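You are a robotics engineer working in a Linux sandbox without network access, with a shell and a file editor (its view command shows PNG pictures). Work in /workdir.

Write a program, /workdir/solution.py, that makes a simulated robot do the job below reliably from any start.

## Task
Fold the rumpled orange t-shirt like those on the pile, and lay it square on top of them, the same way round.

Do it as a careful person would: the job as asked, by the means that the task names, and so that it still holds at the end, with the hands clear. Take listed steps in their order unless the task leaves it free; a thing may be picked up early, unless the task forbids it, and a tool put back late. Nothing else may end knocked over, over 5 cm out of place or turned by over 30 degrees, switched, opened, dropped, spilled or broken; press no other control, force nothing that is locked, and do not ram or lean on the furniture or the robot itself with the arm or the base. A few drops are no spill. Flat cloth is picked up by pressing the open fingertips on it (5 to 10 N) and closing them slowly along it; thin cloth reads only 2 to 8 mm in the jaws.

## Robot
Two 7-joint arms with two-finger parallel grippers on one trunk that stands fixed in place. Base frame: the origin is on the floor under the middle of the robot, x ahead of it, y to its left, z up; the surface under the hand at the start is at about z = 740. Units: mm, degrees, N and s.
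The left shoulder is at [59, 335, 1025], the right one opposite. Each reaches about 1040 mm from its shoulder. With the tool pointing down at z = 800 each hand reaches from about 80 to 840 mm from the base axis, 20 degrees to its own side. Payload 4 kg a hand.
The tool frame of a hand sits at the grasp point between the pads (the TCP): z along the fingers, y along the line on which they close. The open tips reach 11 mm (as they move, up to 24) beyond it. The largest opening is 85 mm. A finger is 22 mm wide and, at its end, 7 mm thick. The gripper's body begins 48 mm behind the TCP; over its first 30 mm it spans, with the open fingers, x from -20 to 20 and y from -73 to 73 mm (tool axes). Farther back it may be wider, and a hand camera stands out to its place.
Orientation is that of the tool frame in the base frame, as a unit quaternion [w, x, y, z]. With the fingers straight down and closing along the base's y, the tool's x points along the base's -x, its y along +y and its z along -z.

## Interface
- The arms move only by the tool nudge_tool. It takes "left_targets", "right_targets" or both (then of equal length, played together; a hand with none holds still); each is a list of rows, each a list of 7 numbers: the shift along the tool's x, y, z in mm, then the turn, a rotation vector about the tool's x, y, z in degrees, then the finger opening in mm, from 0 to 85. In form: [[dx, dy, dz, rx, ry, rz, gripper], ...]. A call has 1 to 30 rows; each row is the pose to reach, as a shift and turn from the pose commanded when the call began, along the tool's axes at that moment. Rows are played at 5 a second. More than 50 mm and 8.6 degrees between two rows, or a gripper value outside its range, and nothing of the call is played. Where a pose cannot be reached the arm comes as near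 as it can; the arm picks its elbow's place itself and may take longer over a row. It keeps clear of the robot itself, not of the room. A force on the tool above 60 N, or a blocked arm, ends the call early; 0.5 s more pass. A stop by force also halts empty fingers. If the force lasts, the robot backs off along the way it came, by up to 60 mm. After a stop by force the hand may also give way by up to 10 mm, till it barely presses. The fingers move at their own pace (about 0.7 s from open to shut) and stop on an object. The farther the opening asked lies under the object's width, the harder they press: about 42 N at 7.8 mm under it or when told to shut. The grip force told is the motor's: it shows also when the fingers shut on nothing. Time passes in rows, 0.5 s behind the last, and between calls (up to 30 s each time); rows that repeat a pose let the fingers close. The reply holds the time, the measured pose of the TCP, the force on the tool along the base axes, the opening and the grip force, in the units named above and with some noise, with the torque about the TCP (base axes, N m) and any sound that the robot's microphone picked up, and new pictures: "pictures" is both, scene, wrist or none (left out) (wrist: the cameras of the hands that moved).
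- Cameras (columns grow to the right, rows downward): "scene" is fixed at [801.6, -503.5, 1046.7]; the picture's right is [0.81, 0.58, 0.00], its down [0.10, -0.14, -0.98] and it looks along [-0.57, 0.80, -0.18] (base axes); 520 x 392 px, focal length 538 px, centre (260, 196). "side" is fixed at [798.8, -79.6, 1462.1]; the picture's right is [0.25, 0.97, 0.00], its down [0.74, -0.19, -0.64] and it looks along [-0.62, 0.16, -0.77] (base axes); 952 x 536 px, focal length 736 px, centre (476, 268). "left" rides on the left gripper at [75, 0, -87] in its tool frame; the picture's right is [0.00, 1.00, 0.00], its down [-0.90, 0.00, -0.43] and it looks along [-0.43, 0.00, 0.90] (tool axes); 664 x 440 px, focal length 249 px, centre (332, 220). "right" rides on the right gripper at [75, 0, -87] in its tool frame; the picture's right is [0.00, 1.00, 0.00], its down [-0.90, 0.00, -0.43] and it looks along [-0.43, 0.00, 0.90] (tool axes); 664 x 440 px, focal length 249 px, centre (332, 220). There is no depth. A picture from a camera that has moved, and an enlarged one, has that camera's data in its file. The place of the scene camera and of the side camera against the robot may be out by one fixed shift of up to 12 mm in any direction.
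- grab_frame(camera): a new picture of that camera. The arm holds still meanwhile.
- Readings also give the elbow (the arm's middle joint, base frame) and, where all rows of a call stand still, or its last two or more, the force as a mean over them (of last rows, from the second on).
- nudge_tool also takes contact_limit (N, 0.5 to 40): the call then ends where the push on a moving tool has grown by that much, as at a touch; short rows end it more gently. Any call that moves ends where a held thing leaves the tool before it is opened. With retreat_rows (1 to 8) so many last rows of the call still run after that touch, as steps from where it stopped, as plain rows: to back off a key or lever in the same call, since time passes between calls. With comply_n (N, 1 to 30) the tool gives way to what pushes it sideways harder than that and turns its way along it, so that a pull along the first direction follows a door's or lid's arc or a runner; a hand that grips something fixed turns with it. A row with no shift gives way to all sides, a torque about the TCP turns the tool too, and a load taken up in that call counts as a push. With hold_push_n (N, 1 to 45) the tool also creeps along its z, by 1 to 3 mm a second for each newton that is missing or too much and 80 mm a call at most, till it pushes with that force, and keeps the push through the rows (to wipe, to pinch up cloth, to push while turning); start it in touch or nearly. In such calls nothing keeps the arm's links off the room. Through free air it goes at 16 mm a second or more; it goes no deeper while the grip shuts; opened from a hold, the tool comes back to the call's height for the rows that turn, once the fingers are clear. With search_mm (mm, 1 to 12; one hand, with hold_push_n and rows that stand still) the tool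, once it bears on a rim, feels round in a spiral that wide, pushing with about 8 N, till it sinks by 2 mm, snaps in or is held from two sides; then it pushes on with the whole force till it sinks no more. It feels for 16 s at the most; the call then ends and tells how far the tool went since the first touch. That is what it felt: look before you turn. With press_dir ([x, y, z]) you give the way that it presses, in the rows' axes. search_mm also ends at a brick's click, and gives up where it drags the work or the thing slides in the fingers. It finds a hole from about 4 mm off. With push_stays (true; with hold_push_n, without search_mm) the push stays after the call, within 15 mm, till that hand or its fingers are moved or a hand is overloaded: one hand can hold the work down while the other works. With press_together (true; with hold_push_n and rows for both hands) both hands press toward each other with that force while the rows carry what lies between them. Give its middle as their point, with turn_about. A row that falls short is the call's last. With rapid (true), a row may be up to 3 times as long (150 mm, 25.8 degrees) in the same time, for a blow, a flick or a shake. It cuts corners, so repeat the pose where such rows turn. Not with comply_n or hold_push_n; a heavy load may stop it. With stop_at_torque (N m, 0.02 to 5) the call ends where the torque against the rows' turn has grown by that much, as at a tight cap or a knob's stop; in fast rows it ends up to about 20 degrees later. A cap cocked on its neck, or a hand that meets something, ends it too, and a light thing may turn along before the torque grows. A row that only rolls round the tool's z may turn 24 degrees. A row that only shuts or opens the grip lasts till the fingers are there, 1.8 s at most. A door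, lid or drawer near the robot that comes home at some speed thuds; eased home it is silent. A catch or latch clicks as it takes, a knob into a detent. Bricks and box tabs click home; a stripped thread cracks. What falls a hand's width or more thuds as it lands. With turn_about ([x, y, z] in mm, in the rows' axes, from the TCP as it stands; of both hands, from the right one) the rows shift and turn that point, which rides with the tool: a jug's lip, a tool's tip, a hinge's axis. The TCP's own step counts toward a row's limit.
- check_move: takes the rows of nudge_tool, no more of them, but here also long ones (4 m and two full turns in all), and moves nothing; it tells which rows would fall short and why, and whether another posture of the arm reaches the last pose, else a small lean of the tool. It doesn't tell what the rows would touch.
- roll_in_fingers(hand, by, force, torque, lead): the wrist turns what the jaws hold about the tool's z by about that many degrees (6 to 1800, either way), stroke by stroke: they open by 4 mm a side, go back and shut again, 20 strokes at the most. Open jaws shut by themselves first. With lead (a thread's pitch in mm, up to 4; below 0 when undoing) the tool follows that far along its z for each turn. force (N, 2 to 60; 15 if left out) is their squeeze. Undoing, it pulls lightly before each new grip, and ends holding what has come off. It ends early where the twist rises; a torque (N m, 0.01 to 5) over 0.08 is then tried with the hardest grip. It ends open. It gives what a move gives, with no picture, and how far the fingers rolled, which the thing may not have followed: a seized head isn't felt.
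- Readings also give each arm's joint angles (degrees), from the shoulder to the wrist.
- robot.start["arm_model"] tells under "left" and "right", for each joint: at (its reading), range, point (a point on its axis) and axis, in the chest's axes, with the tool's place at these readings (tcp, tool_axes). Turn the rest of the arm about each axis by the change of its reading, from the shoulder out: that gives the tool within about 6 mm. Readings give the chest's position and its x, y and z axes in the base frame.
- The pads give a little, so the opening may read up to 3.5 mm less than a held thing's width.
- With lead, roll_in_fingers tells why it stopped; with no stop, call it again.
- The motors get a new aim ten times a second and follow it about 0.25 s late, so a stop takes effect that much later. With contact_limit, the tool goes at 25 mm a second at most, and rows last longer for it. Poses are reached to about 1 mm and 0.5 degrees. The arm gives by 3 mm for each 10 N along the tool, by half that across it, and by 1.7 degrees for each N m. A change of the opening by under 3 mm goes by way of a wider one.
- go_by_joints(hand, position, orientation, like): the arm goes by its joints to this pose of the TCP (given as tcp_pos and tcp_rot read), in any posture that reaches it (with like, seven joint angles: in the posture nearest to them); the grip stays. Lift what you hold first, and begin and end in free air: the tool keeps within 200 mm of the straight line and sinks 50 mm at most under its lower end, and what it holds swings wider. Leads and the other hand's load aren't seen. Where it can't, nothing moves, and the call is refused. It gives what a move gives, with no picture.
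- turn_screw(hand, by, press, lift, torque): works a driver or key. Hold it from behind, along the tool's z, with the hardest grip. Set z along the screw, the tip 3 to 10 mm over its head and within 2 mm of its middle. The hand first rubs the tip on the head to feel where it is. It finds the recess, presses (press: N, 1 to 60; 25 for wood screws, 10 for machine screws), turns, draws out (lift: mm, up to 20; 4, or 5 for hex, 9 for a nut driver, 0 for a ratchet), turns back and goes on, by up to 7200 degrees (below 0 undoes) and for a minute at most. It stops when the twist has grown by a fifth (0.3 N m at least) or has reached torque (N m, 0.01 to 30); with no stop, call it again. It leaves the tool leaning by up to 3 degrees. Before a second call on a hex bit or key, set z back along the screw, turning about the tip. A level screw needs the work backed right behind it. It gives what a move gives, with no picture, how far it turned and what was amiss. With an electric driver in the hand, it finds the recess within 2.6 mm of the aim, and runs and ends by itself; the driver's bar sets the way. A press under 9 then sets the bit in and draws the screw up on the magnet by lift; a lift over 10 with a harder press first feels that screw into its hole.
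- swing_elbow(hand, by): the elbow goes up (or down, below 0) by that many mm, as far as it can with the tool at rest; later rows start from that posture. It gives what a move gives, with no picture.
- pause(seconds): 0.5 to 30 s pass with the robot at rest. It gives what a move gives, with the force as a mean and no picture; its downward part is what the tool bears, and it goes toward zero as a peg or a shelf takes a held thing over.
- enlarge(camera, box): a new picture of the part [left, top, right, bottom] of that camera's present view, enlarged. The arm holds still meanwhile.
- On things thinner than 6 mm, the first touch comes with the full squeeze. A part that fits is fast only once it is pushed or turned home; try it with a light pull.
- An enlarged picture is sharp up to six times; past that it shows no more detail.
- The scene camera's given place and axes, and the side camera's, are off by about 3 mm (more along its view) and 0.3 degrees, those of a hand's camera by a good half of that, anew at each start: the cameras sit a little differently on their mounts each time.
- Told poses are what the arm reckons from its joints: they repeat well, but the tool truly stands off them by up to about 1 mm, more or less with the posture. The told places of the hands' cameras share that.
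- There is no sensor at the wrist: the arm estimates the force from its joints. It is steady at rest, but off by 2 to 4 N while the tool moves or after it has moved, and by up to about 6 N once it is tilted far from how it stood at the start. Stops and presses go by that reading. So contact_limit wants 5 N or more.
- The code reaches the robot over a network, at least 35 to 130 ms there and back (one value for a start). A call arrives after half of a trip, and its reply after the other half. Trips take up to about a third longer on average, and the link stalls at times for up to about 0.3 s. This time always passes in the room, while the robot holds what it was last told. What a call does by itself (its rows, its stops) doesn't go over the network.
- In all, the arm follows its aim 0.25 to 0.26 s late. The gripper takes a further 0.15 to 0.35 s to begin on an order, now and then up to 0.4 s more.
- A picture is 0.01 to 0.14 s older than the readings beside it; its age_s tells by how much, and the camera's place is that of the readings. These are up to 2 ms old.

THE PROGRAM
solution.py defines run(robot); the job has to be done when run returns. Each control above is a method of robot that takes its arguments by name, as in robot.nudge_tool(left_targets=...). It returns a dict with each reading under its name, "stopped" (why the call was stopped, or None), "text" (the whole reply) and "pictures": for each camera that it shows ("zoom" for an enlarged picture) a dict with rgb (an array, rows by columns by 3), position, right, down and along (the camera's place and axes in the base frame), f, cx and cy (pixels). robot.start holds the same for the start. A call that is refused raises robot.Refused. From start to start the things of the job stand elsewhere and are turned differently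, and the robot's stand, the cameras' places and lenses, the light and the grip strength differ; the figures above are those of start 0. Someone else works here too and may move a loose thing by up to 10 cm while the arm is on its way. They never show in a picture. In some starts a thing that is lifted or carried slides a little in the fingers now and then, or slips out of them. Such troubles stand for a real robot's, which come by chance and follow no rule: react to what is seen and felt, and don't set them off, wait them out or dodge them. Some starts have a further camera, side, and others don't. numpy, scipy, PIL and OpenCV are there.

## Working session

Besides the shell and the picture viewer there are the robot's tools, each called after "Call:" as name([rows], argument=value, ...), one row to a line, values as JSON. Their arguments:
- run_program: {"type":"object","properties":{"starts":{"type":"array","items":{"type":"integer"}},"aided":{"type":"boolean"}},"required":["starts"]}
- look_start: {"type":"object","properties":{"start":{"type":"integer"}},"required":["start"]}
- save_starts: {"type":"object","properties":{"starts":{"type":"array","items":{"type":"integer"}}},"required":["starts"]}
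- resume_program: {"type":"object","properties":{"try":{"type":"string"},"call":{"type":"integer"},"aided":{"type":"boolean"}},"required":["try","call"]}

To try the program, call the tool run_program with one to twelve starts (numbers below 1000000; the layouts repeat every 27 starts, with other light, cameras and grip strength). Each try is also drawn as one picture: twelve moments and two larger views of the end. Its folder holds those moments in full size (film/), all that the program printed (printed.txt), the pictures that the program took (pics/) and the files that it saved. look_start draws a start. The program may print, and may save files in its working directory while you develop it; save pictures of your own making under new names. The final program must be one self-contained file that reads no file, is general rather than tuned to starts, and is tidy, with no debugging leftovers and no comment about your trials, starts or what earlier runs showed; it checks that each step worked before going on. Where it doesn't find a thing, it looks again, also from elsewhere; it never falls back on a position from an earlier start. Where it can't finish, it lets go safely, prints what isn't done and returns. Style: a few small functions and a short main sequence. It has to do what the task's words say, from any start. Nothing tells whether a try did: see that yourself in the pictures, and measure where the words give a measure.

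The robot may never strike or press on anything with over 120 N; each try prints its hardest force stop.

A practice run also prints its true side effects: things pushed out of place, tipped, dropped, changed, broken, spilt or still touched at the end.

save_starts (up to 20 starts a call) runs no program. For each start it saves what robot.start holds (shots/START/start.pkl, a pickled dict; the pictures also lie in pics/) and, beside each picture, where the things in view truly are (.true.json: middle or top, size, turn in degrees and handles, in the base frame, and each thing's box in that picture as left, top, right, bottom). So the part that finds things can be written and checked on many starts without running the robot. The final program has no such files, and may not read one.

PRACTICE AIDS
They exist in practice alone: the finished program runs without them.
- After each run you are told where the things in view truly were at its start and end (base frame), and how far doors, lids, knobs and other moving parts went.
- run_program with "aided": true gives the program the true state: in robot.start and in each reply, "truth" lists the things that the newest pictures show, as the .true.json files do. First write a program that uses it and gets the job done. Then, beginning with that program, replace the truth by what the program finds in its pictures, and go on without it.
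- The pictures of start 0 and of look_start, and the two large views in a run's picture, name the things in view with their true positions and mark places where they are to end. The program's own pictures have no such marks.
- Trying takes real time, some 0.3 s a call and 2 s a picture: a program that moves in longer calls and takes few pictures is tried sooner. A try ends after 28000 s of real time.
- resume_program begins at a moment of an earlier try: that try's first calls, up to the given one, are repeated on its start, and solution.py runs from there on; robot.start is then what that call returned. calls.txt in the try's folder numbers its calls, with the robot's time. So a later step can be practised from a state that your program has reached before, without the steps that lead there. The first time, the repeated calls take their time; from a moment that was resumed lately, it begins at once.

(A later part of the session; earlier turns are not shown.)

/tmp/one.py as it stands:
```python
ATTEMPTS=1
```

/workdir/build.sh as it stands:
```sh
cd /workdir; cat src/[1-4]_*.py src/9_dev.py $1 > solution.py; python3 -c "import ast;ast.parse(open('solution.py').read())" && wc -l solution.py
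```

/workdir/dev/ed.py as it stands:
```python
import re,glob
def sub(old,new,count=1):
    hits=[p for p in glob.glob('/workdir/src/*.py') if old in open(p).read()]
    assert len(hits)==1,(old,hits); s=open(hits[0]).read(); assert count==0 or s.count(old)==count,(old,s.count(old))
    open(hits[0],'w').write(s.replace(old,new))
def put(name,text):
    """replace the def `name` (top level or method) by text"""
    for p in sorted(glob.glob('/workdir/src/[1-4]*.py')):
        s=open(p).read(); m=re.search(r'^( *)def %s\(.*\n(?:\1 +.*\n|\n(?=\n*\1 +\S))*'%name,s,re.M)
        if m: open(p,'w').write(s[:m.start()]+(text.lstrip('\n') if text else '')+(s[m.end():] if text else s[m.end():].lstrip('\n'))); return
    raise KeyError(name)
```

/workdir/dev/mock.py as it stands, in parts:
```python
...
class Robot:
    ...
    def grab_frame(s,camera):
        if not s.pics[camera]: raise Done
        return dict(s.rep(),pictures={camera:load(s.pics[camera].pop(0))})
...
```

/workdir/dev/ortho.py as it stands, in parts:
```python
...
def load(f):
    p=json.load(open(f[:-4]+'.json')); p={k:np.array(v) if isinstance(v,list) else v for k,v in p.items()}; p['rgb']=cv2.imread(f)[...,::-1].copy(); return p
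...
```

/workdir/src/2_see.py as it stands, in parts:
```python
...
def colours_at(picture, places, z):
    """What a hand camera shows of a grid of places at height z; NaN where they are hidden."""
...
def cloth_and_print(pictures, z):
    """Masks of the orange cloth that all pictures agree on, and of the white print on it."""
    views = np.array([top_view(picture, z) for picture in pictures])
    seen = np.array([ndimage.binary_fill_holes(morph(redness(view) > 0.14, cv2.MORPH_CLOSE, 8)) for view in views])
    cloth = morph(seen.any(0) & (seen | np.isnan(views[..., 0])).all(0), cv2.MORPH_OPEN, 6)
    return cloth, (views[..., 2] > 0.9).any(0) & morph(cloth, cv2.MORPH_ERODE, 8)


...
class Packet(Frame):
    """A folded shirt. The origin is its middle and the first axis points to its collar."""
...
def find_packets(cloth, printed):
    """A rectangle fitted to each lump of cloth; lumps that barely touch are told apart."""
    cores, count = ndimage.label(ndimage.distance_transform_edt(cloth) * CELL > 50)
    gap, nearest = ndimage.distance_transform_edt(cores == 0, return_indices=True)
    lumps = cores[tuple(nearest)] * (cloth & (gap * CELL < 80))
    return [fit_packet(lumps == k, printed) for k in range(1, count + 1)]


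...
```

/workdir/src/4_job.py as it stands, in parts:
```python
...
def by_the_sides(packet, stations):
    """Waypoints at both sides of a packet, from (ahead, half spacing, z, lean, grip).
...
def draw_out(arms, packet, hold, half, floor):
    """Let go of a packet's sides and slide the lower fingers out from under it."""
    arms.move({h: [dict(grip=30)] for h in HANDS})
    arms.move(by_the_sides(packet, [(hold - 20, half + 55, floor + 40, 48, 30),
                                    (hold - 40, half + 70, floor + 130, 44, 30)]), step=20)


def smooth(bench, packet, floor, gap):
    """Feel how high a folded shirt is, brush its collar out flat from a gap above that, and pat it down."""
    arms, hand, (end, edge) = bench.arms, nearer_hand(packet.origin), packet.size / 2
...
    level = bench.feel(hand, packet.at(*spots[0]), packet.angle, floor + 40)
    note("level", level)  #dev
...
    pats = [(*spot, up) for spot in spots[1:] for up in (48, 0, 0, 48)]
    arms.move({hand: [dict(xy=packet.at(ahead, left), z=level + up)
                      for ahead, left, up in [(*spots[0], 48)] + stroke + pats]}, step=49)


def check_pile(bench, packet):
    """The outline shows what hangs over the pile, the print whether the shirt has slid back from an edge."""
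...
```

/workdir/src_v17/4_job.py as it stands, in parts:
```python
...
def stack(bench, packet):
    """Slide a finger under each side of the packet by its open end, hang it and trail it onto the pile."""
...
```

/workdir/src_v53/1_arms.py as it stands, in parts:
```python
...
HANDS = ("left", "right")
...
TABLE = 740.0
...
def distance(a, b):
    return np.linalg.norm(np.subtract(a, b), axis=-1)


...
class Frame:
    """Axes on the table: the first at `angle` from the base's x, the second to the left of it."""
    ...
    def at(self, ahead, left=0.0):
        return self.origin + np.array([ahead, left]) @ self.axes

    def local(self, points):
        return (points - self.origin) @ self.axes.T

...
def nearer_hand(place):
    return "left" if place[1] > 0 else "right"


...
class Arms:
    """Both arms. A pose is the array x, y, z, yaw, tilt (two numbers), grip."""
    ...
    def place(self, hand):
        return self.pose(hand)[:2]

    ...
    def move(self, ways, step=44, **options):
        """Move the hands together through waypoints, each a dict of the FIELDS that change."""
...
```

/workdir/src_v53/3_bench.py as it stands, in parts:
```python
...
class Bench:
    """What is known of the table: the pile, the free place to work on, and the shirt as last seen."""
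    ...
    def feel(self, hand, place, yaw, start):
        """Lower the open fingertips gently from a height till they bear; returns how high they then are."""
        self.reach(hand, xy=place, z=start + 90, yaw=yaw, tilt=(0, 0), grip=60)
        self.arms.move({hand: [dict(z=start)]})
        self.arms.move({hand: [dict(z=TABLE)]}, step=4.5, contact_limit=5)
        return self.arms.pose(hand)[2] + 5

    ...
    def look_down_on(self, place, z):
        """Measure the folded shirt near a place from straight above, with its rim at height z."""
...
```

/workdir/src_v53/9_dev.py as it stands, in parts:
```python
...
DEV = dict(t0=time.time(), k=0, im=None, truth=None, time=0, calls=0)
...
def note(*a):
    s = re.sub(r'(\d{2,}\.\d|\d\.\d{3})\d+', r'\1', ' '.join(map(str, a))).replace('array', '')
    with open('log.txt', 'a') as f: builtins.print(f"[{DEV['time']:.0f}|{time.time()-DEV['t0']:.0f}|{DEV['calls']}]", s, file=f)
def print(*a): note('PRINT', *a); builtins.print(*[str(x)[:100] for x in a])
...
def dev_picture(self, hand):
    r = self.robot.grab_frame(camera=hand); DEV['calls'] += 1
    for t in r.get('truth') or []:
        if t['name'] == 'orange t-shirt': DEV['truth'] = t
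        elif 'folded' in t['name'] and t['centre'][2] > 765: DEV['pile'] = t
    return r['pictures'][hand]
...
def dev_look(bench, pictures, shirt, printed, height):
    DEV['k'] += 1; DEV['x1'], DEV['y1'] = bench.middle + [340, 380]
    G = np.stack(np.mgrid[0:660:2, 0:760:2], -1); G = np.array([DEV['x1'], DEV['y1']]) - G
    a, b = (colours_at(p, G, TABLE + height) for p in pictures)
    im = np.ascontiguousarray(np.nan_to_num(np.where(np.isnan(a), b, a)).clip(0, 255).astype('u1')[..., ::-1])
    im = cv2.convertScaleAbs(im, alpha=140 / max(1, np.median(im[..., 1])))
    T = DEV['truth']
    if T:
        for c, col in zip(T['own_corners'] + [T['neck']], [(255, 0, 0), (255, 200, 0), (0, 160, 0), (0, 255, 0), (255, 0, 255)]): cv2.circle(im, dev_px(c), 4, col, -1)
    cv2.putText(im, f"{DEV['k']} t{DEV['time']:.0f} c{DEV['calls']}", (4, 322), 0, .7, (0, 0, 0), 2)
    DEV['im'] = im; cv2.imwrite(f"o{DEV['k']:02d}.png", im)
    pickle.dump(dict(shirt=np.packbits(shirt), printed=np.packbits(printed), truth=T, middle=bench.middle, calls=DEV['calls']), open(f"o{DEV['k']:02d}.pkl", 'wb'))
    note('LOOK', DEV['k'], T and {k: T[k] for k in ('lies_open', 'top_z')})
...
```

View /workdir/v/a.png

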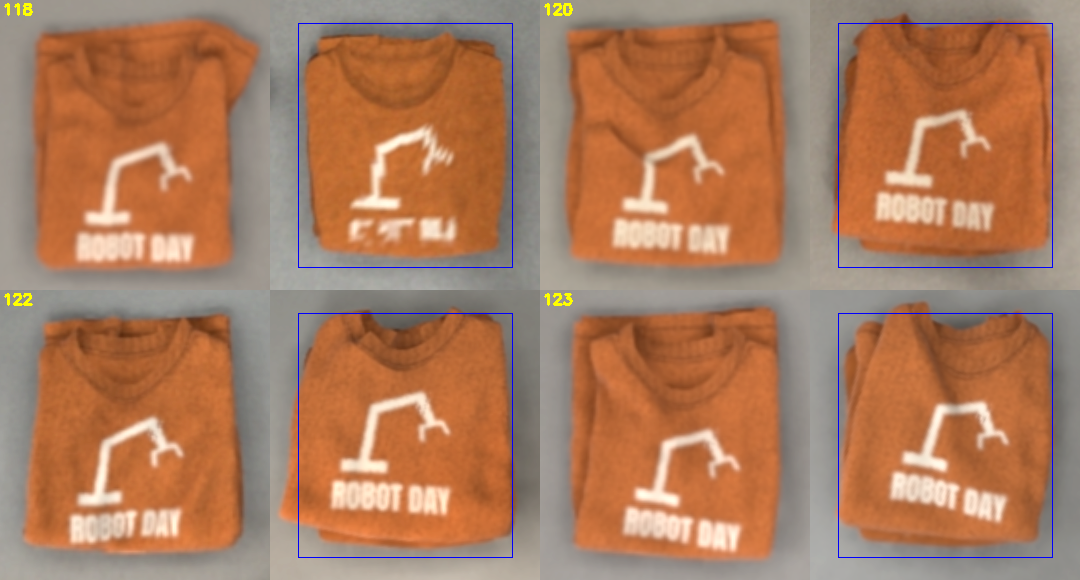

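```bash
cd /workdir && sed -n 106,132p runs/054_start123/calls.txt | tr '\n' ';'; echo; sed -n 104,130p runs/054_start122/calls.txt | tr '\n' ';'; ls runs/054_start123/pics | head -12 | tr '\n' ' '; cat runs/054_start123/pics/000_scene.json | tr -d ' \n' | cut -c1-400
```

```text
106 254.3 s grab_frame;107 260.2 s nudge_tool;108 263.1 s nudge_tool;109 265.5 s nudge_tool;110 268.7 s nudge_tool;111 272.6 s nudge_tool;112 276.4 s nudge_tool;113 277.8 s nudge_tool;114 279.9 s nudge_tool;115 283.9 s nudge_tool;116 285.2 s nudge_tool;117 287.9 s nudge_tool;118 294.4 s nudge_tool;119 299.2 s nudge_tool;120 301.8 s nudge_tool;121 301.9 s grab_frame;122 303.7 s nudge_tool;123 305.7 s nudge_tool;124 305.8 s grab_frame;125 305.9 s grab_frame;126 308.2 s nudge_tool;127 308.2 s grab_frame;128 308.3 s grab_frame;129 311.2 s nudge_tool;130 311.2 s grab_frame;131 311.3 s grab_frame;132 314.8 s nudge_tool;
104 252.1 s grab_frame;105 255.2 s nudge_tool;106 255.3 s grab_frame;107 261.3 s nudge_tool;108 263.9 s nudge_tool;109 266.6 s nudge_tool;110 269.5 s nudge_tool;111 274.0 s nudge_tool;112 278.5 s nudge_tool;113 279.9 s nudge_tool;114 282.2 s nudge_tool;115 285.4 s nudge_tool;116 286.6 s nudge_tool;117 289.1 s nudge_tool;118 296.4 s nudge_tool;119 301.2 s nudge_tool;120 302.9 s nudge_tool;121 303.0 s grab_frame;122 304.0 s nudge_tool;123 306.6 s nudge_tool;124 306.6 s grab_frame;125 306.7 s grab_frame;126 309.5 s nudge_tool;127 309.5 s grab_frame;128 309.6 s grab_frame;129 313.0 s nudge_tool;130 313.1 s grab_frame;000_left.json 000_left.png 000_right.json 000_right.png 000_scene.json 000_scene.png 000_side.json 000_side.png 006_left.json 006_left.png 007_right.json 007_right.png {"position":[911.2,730.3,1328.2],"right":[-0.8914,0.4533,0.0],"down":[0.1679,0.3302,-0.9288],"along":[-0.421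,-0.828,-0.3705],"f":538.5,"cx":260.0,"cy":196.0,"age_s":0.084}
```

```bash
cd /workdir && cat > dev/mk106.py <<'E'
# prints code with the pile and packet of a run's first lay
import sys,glob,re; sys.path.insert(0,'dev')
exec(open('dev/judge.py').read().split('rows=[]')[0]); out={}
for R in sys.argv[1:]:
  R='runs/'+R; fs=[f for f in sorted(glob.glob(R+'/pics/*.png'),key=lambda f:int(f.split('/')[-1].split('_')[0])) if ('left' in f or 'right' in f) and '/000_' not in f]
  P=[load(f) for f in fs]; z0=P[-1]['position'][2]; pics=[p for p in P if abs(p['position'][2]-z0)<25]
  pile,pk=[min(find_packets(*cloth_and_print([p],z)),key=lambda q:distance(q.origin,p['position'][:2])) for p,z in zip(pics,(775,752))]
  out[R]=[[np.asarray(v).tolist() for v in vars(p).values()] for p in (pile,pk)]
print('LAYS_=',out)
E
python3 dev/mk106.py 054_start123 054_start122 054_start120 > dev/_lays.py
cat > dev/y0.py <<'E'
def snap(bench, name, place=None, z=850, r=210):
    rb = bench.arms.robot; p = DEV.setdefault('scene', None) or rb.grab_frame(camera='scene')['pictures']['scene']; DEV['scene']=p
    c = np.append(bench.pile.origin if place is None else place, z) - p['position']; d = c @ p['along']
    u, v, s = p['cx'] + p['f'] * c @ p['right'] / d, p['cy'] + p['f'] * c @ p['down'] / d, p['f'] * r / d
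    H, W = p['rgb'].shape[:2]; box = [int(max(0, u - s)), int(max(0, v - s * .85)), int(min(W, u + s)), int(min(H, v + s * .85))]
    DEV['k'] += 1
    if box[2]-box[0]<20 or box[3]-box[1]<20: return
    rep = rb.enlarge(camera='scene', box=box)
    for t in rep.get('truth') or []:
        if t['name'] == 'orange t-shirt': DEV['truth'] = t
    im = cv2.resize(rep['pictures']['zoom']['rgb'][..., ::-1], (380, 330), interpolation=cv2.INTER_AREA); cv2.putText(im, name, (4, 20), 0, .7, (0, 255, 255), 2)
    cv2.imwrite(f"o{DEV['k']:02d}.png", im); state(bench, name)
def state(bench, name):
    T = DEV['truth']
    if T: note('STATE', name, bench.pile.local(np.array(T['corners'] + [T['centre'], T['neck']])[:, :2]).round().astype(int).tolist(), T['top_z'])
def at_lay(robot):
    bench=Bench(Arms(robot)); DEV['time']=robot.start['time']
    a,b=min(LAYS_.values(), key=lambda l: distance(np.array(l[1][0])-(80,0), bench.arms.place('right')))
    bench.pile,packet=[Packet(*[np.array(v) if isinstance(v,list) else v for v in p]) for p in (a,b)]
    bench.middle=packet.origin-(118,0); bench.pile_top=780.3
    return bench,packet
E
cat dev/_lays.py dev/y0.py > /tmp/x.py; cat >> /tmp/x.py <<'E'
@guarded
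def run(robot):
    bench,packet=at_lay(robot); arms, top, pile = bench.arms, bench.pile_top, bench.pile
    hold, half = packet.size[0] / 2 - 44, packet.collar_end / 2 - 7
    arms.move(by_the_sides(packet, [(hold, half + 50, TABLE + 250, 30, 60), (hold, half, TABLE + 110, 44, 60), (hold, half, TABLE + 40, 44, 60)]))
    arms.move(by_the_sides(packet, [(hold, half - inward, TABLE + 18, 44, 60) for inward in (0, 0, 42)]), step=8)
    arms.move(by_the_sides(packet, [(hold - 4, half - 32, TABLE + 16, 44, grip) for grip in (30, 0)]))
    half -= 28
    arms.move(by_the_sides(packet, [(hold + ahead, half, z, 48, 0) for ahead, z in ((-10, TABLE + 70), (-70, TABLE + 180), (-150, top + 240))]), step=30)
    arms.move(by_the_sides(pile, [(hold - 215, half, top + up, 48, 0) for up in (240, 215)]), step=30)
    snap(bench,'hung',pile.at(-100),900)
    arms.move(by_the_sides(pile, [(hold + ahead, half, top + up, 48, 0) for ahead, up in ((-170, 160), (-60, 60), (-4, 28))]), step=20)
    snap(bench,'laid',None,800,170)
    draw_out(arms, pile, hold, half, top)
    snap(bench,'out',None,800,170)
    bench.look_down_on(pile.origin, top+15); state(bench,'out')
    hand, (end, edge), packet = "left", pile.size / 2, pile
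    spots = [(ahead - end, side * (edge - 55)) for side in (1, -1) for ahead in np.linspace(30, 2 * end - 32, 5)]
    level = bench.feel(hand, packet.at(*spots[0]), packet.angle, top + 40); gap=21
    stroke = [(end + ahead, 0, up) for ahead, up in ((-102, 60), (-92, gap), (-15, gap), (0, 60))]
    pats = [(*spot, up) for spot in spots[1:] for up in (48, 0, 0, 48)]
    arms.move({hand: [dict(xy=packet.at(ahead, left), z=level + up) for ahead, left, up in [(*spots[0], 48)] + stroke]}, step=49)
    snap(bench,'stroked',None,800,170)
    arms.move({hand: [dict(xy=packet.at(ahead, left), z=level + up) for ahead, left, up in pats]}, step=49)
    bench.look_down_on(pile.origin, top+15); state(bench,'patted')
E
sh build.sh /tmp/x.py
cat > dev/show.sh <<'E'
cd /workdir; R=$(ls -d runs/* | tail -1); grep -E 'STATE|CRASH|PRINT' $R/log.txt; python3 -c "
import cv2,glob,numpy as np
I=[cv2.imread(p) for p in sorted(glob.glob('$R/o??.png'))]; n=${1:-3}
while len(I)%n: I.append(I[0]*0)
cv2.imwrite('v/a.png',np.vstack([np.hstack(I[i:i+n]) for i in range(0,len(I),n)]))"
E
```

```text
993 solution.py
```

Call:
resume_program(try="054_start123", call=106, aided=true)

```text
start 123: the program ran to its end; ended at 306 s after 23 calls; force stops 0; side effects: none; picture: runs/055_start123/film.png
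truly, at the start (base frame, mm): orange t-shirt middle [607.0, -166.0, 764.0], its own corners (two of the hem, then the upper outer ends) [[548.0, -201.0, 741.0], [570.0, -189.0, 742.0], [655.0, -196.0, 741.0], [497.0, -93.0, 741.0]], the middle of its top edge [631.0, -103.0, 742.0], 20% lying open; folded orange t-shirt middle [559.0, 105.0, 771.0], turned -63.0 degrees; folded orange t-shirt middle [566.0, 113.0, 750.0], turned -66.0 degrees; green plug middle [621.0, -641.0, 746.0], turned -90.0 degrees
truly, at the end (base frame, mm): orange t-shirt middle [551.0, 100.0, 794.0], its own corners (two of the hem, then the upper outer ends) [[638.0, 177.0, 793.0], [685.0, 115.0, 799.0], [523.0, 78.0, 786.0], [509.0, 120.0, 786.0]], the middle of its top edge [649.0, 137.0, 788.0], 27% lying open; folded orange t-shirt middle [559.0, 105.0, 771.0], turned -63.0 degrees; folded orange t-shirt middle [566.0, 113.0, 750.0], turned -66.0 degrees
truly, parts that move: brown mailer right inner wall turns from 90 (shut) to 0 (open) degrees: 0 at the start, 0 to 0 on the way, 0 at the end; brown mailer right wall top turns from 90 (shut) to 0 (open) degrees: 0 at the start, 0 to 0 on the way, 0 at the end; brown mailer right outer wall turns from 90 (shut) to 0 (open) degrees: -0 at the start, -0 to -0 on the way, -0 at the end; brown mailer right back ear turns from 90 (shut) to 0 (open) degrees: 0 at the start, 0 to 0 on the way, 0 at the end; brown mailer right lid wing turns from 90 (shut) to 0 (open) degrees: 0 at the start, 0 to 0 on the way, 0 at the end; brown mailer right front ear turns from 90 (shut) to 0 (open) degrees: -0 at the start, -0 to -0 on the way, -0 at the end; brown mailer back wall turns from 90 (shut) to 0 (open) degrees: -0 at the start, -0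 to -0 on the way, -0 at the end; brown mailer front wall turns from 90 (shut) to 0 (open) degrees: 0 at the start, 0 to 0 on the way, 0 at the end
```

```bash
sh /workdir/dev/show.sh
```

```text
[272|635|5] STATE hung [[-204, 102], [-235, -80], [-108, -94], [-98, 81], [-177, 1], [-129, -6]] 1020.0
[276|662|6] STATE laid [[-104, 104], [-115, -88], [112, -90], [108, 82], [-11, 1], [82, -7]] 837.0
[280|677|8] STATE out [[-105, 104], [-117, -89], [114, -94], [109, 83], [-11, 1], [84, -1]] 832.0
[284|679|10] STATE out [[-105, 104], [-117, -89], [114, -94], [109, 83], [-11, 1], [84, -1]] 832.0
[293|704|14] STATE stroked [[-102, 103], [-114, -87], [116, -95], [115, 78], [-8, 0], [95, -7]] 827.0
[306|740|18] STATE patted [[-103, 103], [-116, -87], [118, -96], [117, 80], [-8, 0], [96, -8]] 817.0
```

View /workdir/v/a.png

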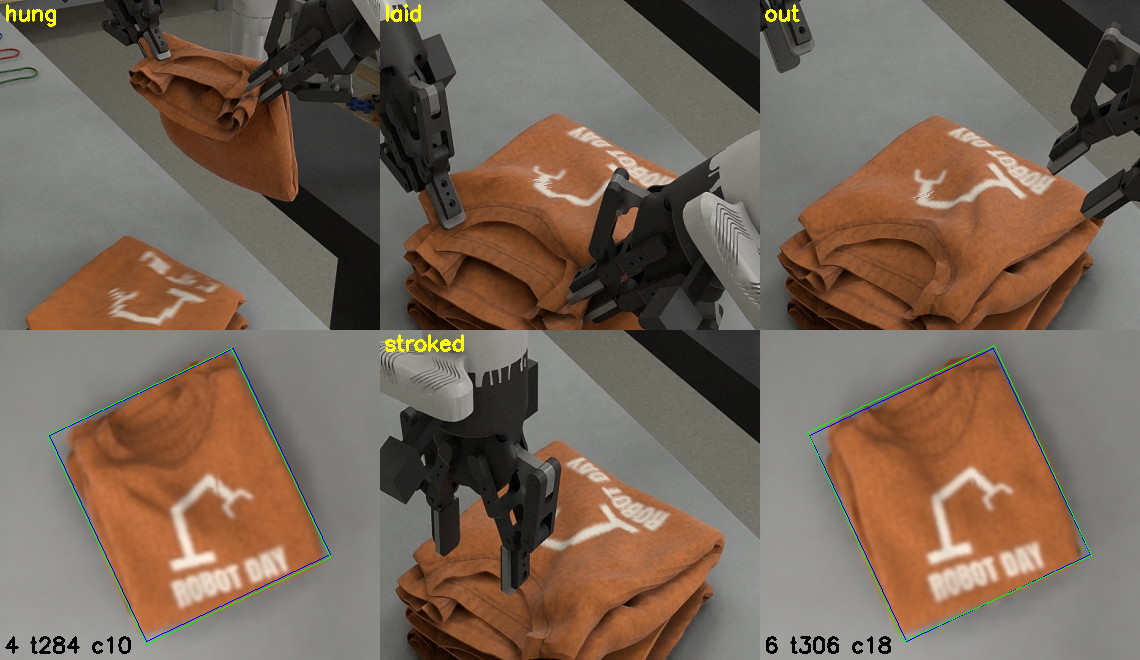

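```bash
cd /workdir && cat >> dev/y0.py <<'E'
def on_pile(robot):
    bench=Bench(Arms(robot)); DEV['time']=robot.start['time']; mid=np.mean([bench.arms.place(h) for h in HANDS],0)
    a,b=min(LAYS_.values(), key=lambda l: distance(Frame(np.array(l[0][0]),l[0][1]).at(35), mid))
    bench.pile,packet=[Packet(*[np.array(v) if isinstance(v,list) else v for v in p]) for p in (a,b)]
    bench.middle=packet.origin-(118,0); bench.pile_top=780.3
    return bench,packet
def smooth2(bench, packet, floor, gap, spy=None):
    arms, hand, (end, edge) = bench.arms, nearer_hand(packet.origin), packet.size / 2
    def through(points): arms.move({hand: [dict(xy=packet.at(a, l), z=level + up) for a, l, up in points]}, step=49)
    def pats(*aheads): return [(a, side * (edge - 55), up) for side in (1, -1) for a in aheads for up in (48, 0, 0, 48)]
    level = bench.feel(hand, packet.at(30 - end, edge - 55), packet.angle, floor + 40)
    through(pats(30 - end, -35, 10)[3:])
    if spy: spy('body')
    through([(end + a, 0, up) for a, up in ((-102, 60), (-92, gap), (-15, gap), (0, 60))])
    if spy: spy('stroked')
    through(pats(end - 70, end - 32))
E
cat dev/_lays.py dev/y0.py > /tmp/x.py; cat >> /tmp/x.py <<'E'
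@guarded
def run(robot):
    bench,packet=on_pile(robot); arms, top, pile = bench.arms, bench.pile_top, bench.pile
    bench.look_down_on(pile.origin, top+15); state(bench,'out')
    smooth2(bench, pile, top, 24, lambda n: snap(bench,n,None,800,170))
    bench.look_down_on(pile.origin, top+15); state(bench,'patted')
E
sh build.sh /tmp/x.py
```

```text
990 solution.py
```

Call:
resume_program(try="054_start123", call=114, aided=true)

```text
start 123: the program ran to its end; ended at 305 s after 13 calls; force stops 0; side effects: none; picture: runs/056_start123/film.png
truly, at the start (base frame, mm): orange t-shirt middle [607.0, -166.0, 764.0], its own corners (two of the hem, then the upper outer ends) [[548.0, -201.0, 741.0], [570.0, -189.0, 742.0], [655.0, -196.0, 741.0], [497.0, -93.0, 741.0]], the middle of its top edge [631.0, -103.0, 742.0], 20% lying open; folded orange t-shirt middle [559.0, 105.0, 771.0], turned -63.0 degrees; folded orange t-shirt middle [566.0, 113.0, 750.0], turned -66.0 degrees; green plug middle [621.0, -641.0, 746.0], turned -90.0 degrees
truly, at the end (base frame, mm): orange t-shirt middle [547.0, 98.0, 794.0], its own corners (two of the hem, then the upper outer ends) [[637.0, 173.0, 796.0], [682.0, 118.0, 795.0], [526.0, 70.0, 787.0], [513.0, 124.0, 786.0]], the middle of its top edge [645.0, 139.0, 795.0], 26% lying open; folded orange t-shirt middle [559.0, 105.0, 771.0], turned -63.0 degrees; folded orange t-shirt middle [566.0, 113.0, 750.0], turned -66.0 degrees
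truly, parts that move: brown mailer right inner wall turns from 90 (shut) to 0 (open) degrees: 0 at the start, 0 to 0 on the way, 0 at the end; brown mailer right wall top turns from 90 (shut) to 0 (open) degrees: 0 at the start, 0 to 0 on the way, 0 at the end; brown mailer right back ear turns from 90 (shut) to 0 (open) degrees: 0 at the start, 0 to 0 on the way, 0 at the end; brown mailer right outer wall turns from 90 (shut) to 0 (open) degrees: -0 at the start, -0 to -0 on the way, -0 at the end; brown mailer right lid wing turns from 90 (shut) to 0 (open) degrees: 0 at the start, 0 to 0 on the way, 0 at the end; brown mailer right front ear turns from 90 (shut) to 0 (open) degrees: -0 at the start, -0 to -0 on the way, -0 at the end; brown mailer back wall turns from 90 (shut) to 0 (open) degrees: -0 at the start, -0 to -0 on the way, -0 at the end
```

```bash
sh /workdir/dev/show.sh 4
```

```text
[284|141|2] STATE out [[-107, 102], [-116, -90], [109, -92], [112, 84], [-12, 0], [88, -4]] 830.0
[296|182|6] STATE body [[-108, 103], [-118, -90], [108, -93], [113, 85], [-12, 0], [89, -5]] 823.0
[298|187|7] STATE stroked [[-108, 103], [-118, -90], [108, -93], [113, 85], [-12, 0], [90, -5]] 822.0
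[305|205|10] STATE patted [[-108, 103], [-118, -90], [110, -92], [115, 84], [-12, 0], [94, -5]] 817.0
```

View /workdir/v/a.png

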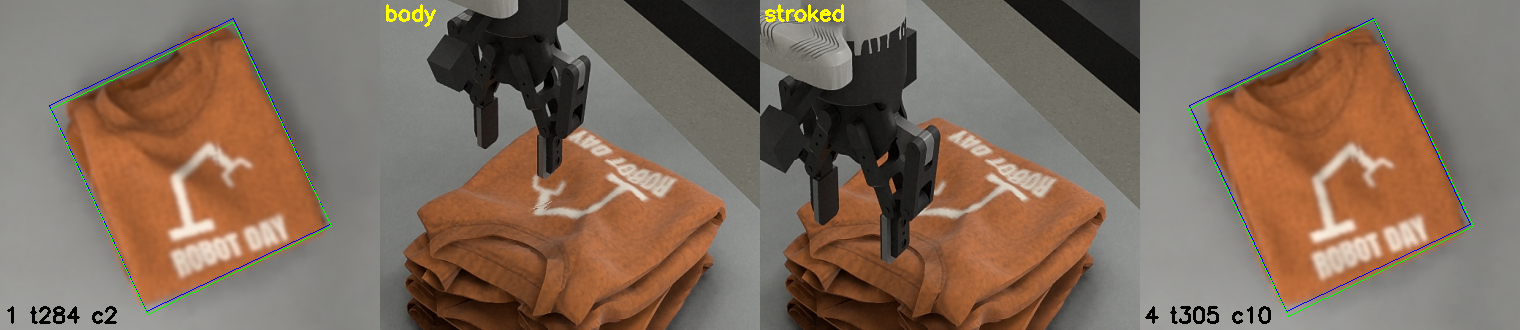

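```bash
cd /workdir && python3 - <<'E'
import sys; sys.path.insert(0,'dev')
from ed import *
put('smooth','''
def smooth(bench, packet, floor, gap):
    """Feel how high a folded shirt is and pat it down; its collar is first brushed out from a gap above that."""
    hand, (end, edge) = nearer_hand(packet.origin), packet.size / 2

    def pats(*stations):
        return [(ahead, side * (edge - 55), up) for side in (1, -1) for ahead in stations for up in (48, 0, 0, 48)]
    level = bench.feel(hand, packet.at(30 - end, edge - 55), packet.angle, floor + 40)
    note("level", level)  #dev
    brush = [(end - back, 0, up) for back, up in ((102, 60), (92, gap), (15, gap), (0, 60))]
    way = pats(30 - end, -35, 10)[3:] + brush + pats(end - 70, end - 32)
    bench.arms.move({hand: [dict(xy=packet.at(ahead, left), z=level + up) for ahead, left, up in way]}, step=49)
''')
sub('gap=16','gap=14'); sub('gap=21','gap=24')
E
cat > dev/pairs.py <<'E'
import sys,glob; sys.path.insert(0,'dev')
exec(open('dev/judge.py').read().split('rows=[]')[0])
R='runs/'+sys.argv[1]; lo,hi=map(int,sys.argv[2:4]); n=lambda f:int(f.split('/')[-1].split('_')[0]); I=[]
for f in sorted(glob.glob(R+'/pics/*_left.png'),key=n):
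    g=f'{R}/pics/{n(f)+1:03d}_right.png'
    if lo<=n(f)<=hi and glob.glob(g):
        P=[load(f),load(g)]; G=np.array([950,float(sys.argv[4])+550])-np.stack(np.mgrid[0:780:4,0:1000:4],-1)
        a,b=(colours_at(p,G,746) for p in P); im=np.ascontiguousarray(np.nan_to_num(np.where(np.isnan(a),b,a)).clip(0,255).astype('u1')[...,::-1]); cv2.putText(im,str(n(f)),(2,14),0,.5,(0,255,255),2); I.append(im)
while len(I)%6: I.append(I[0]*0)
cv2.imwrite('v/a.png',np.vstack([np.hstack(I[i:i+6]) for i in range(0,len(I),6)]))
E
python3 dev/pairs.py 054_start120 149 360 -50
```

```text
(no output)
```

View /workdir/v/a.png

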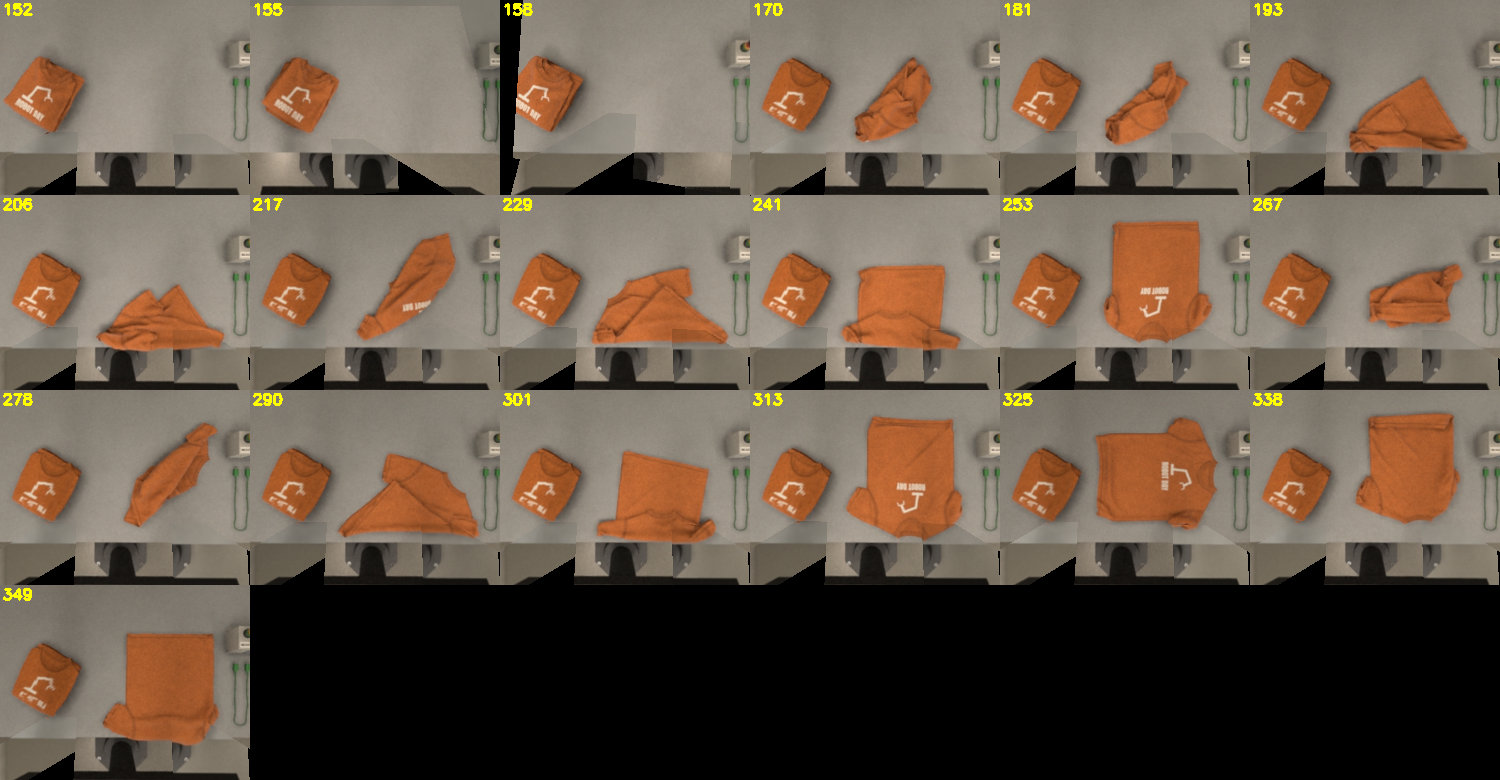

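```bash
cd /workdir && sh build.sh /tmp/one.py
```

```text
948 solution.py
```

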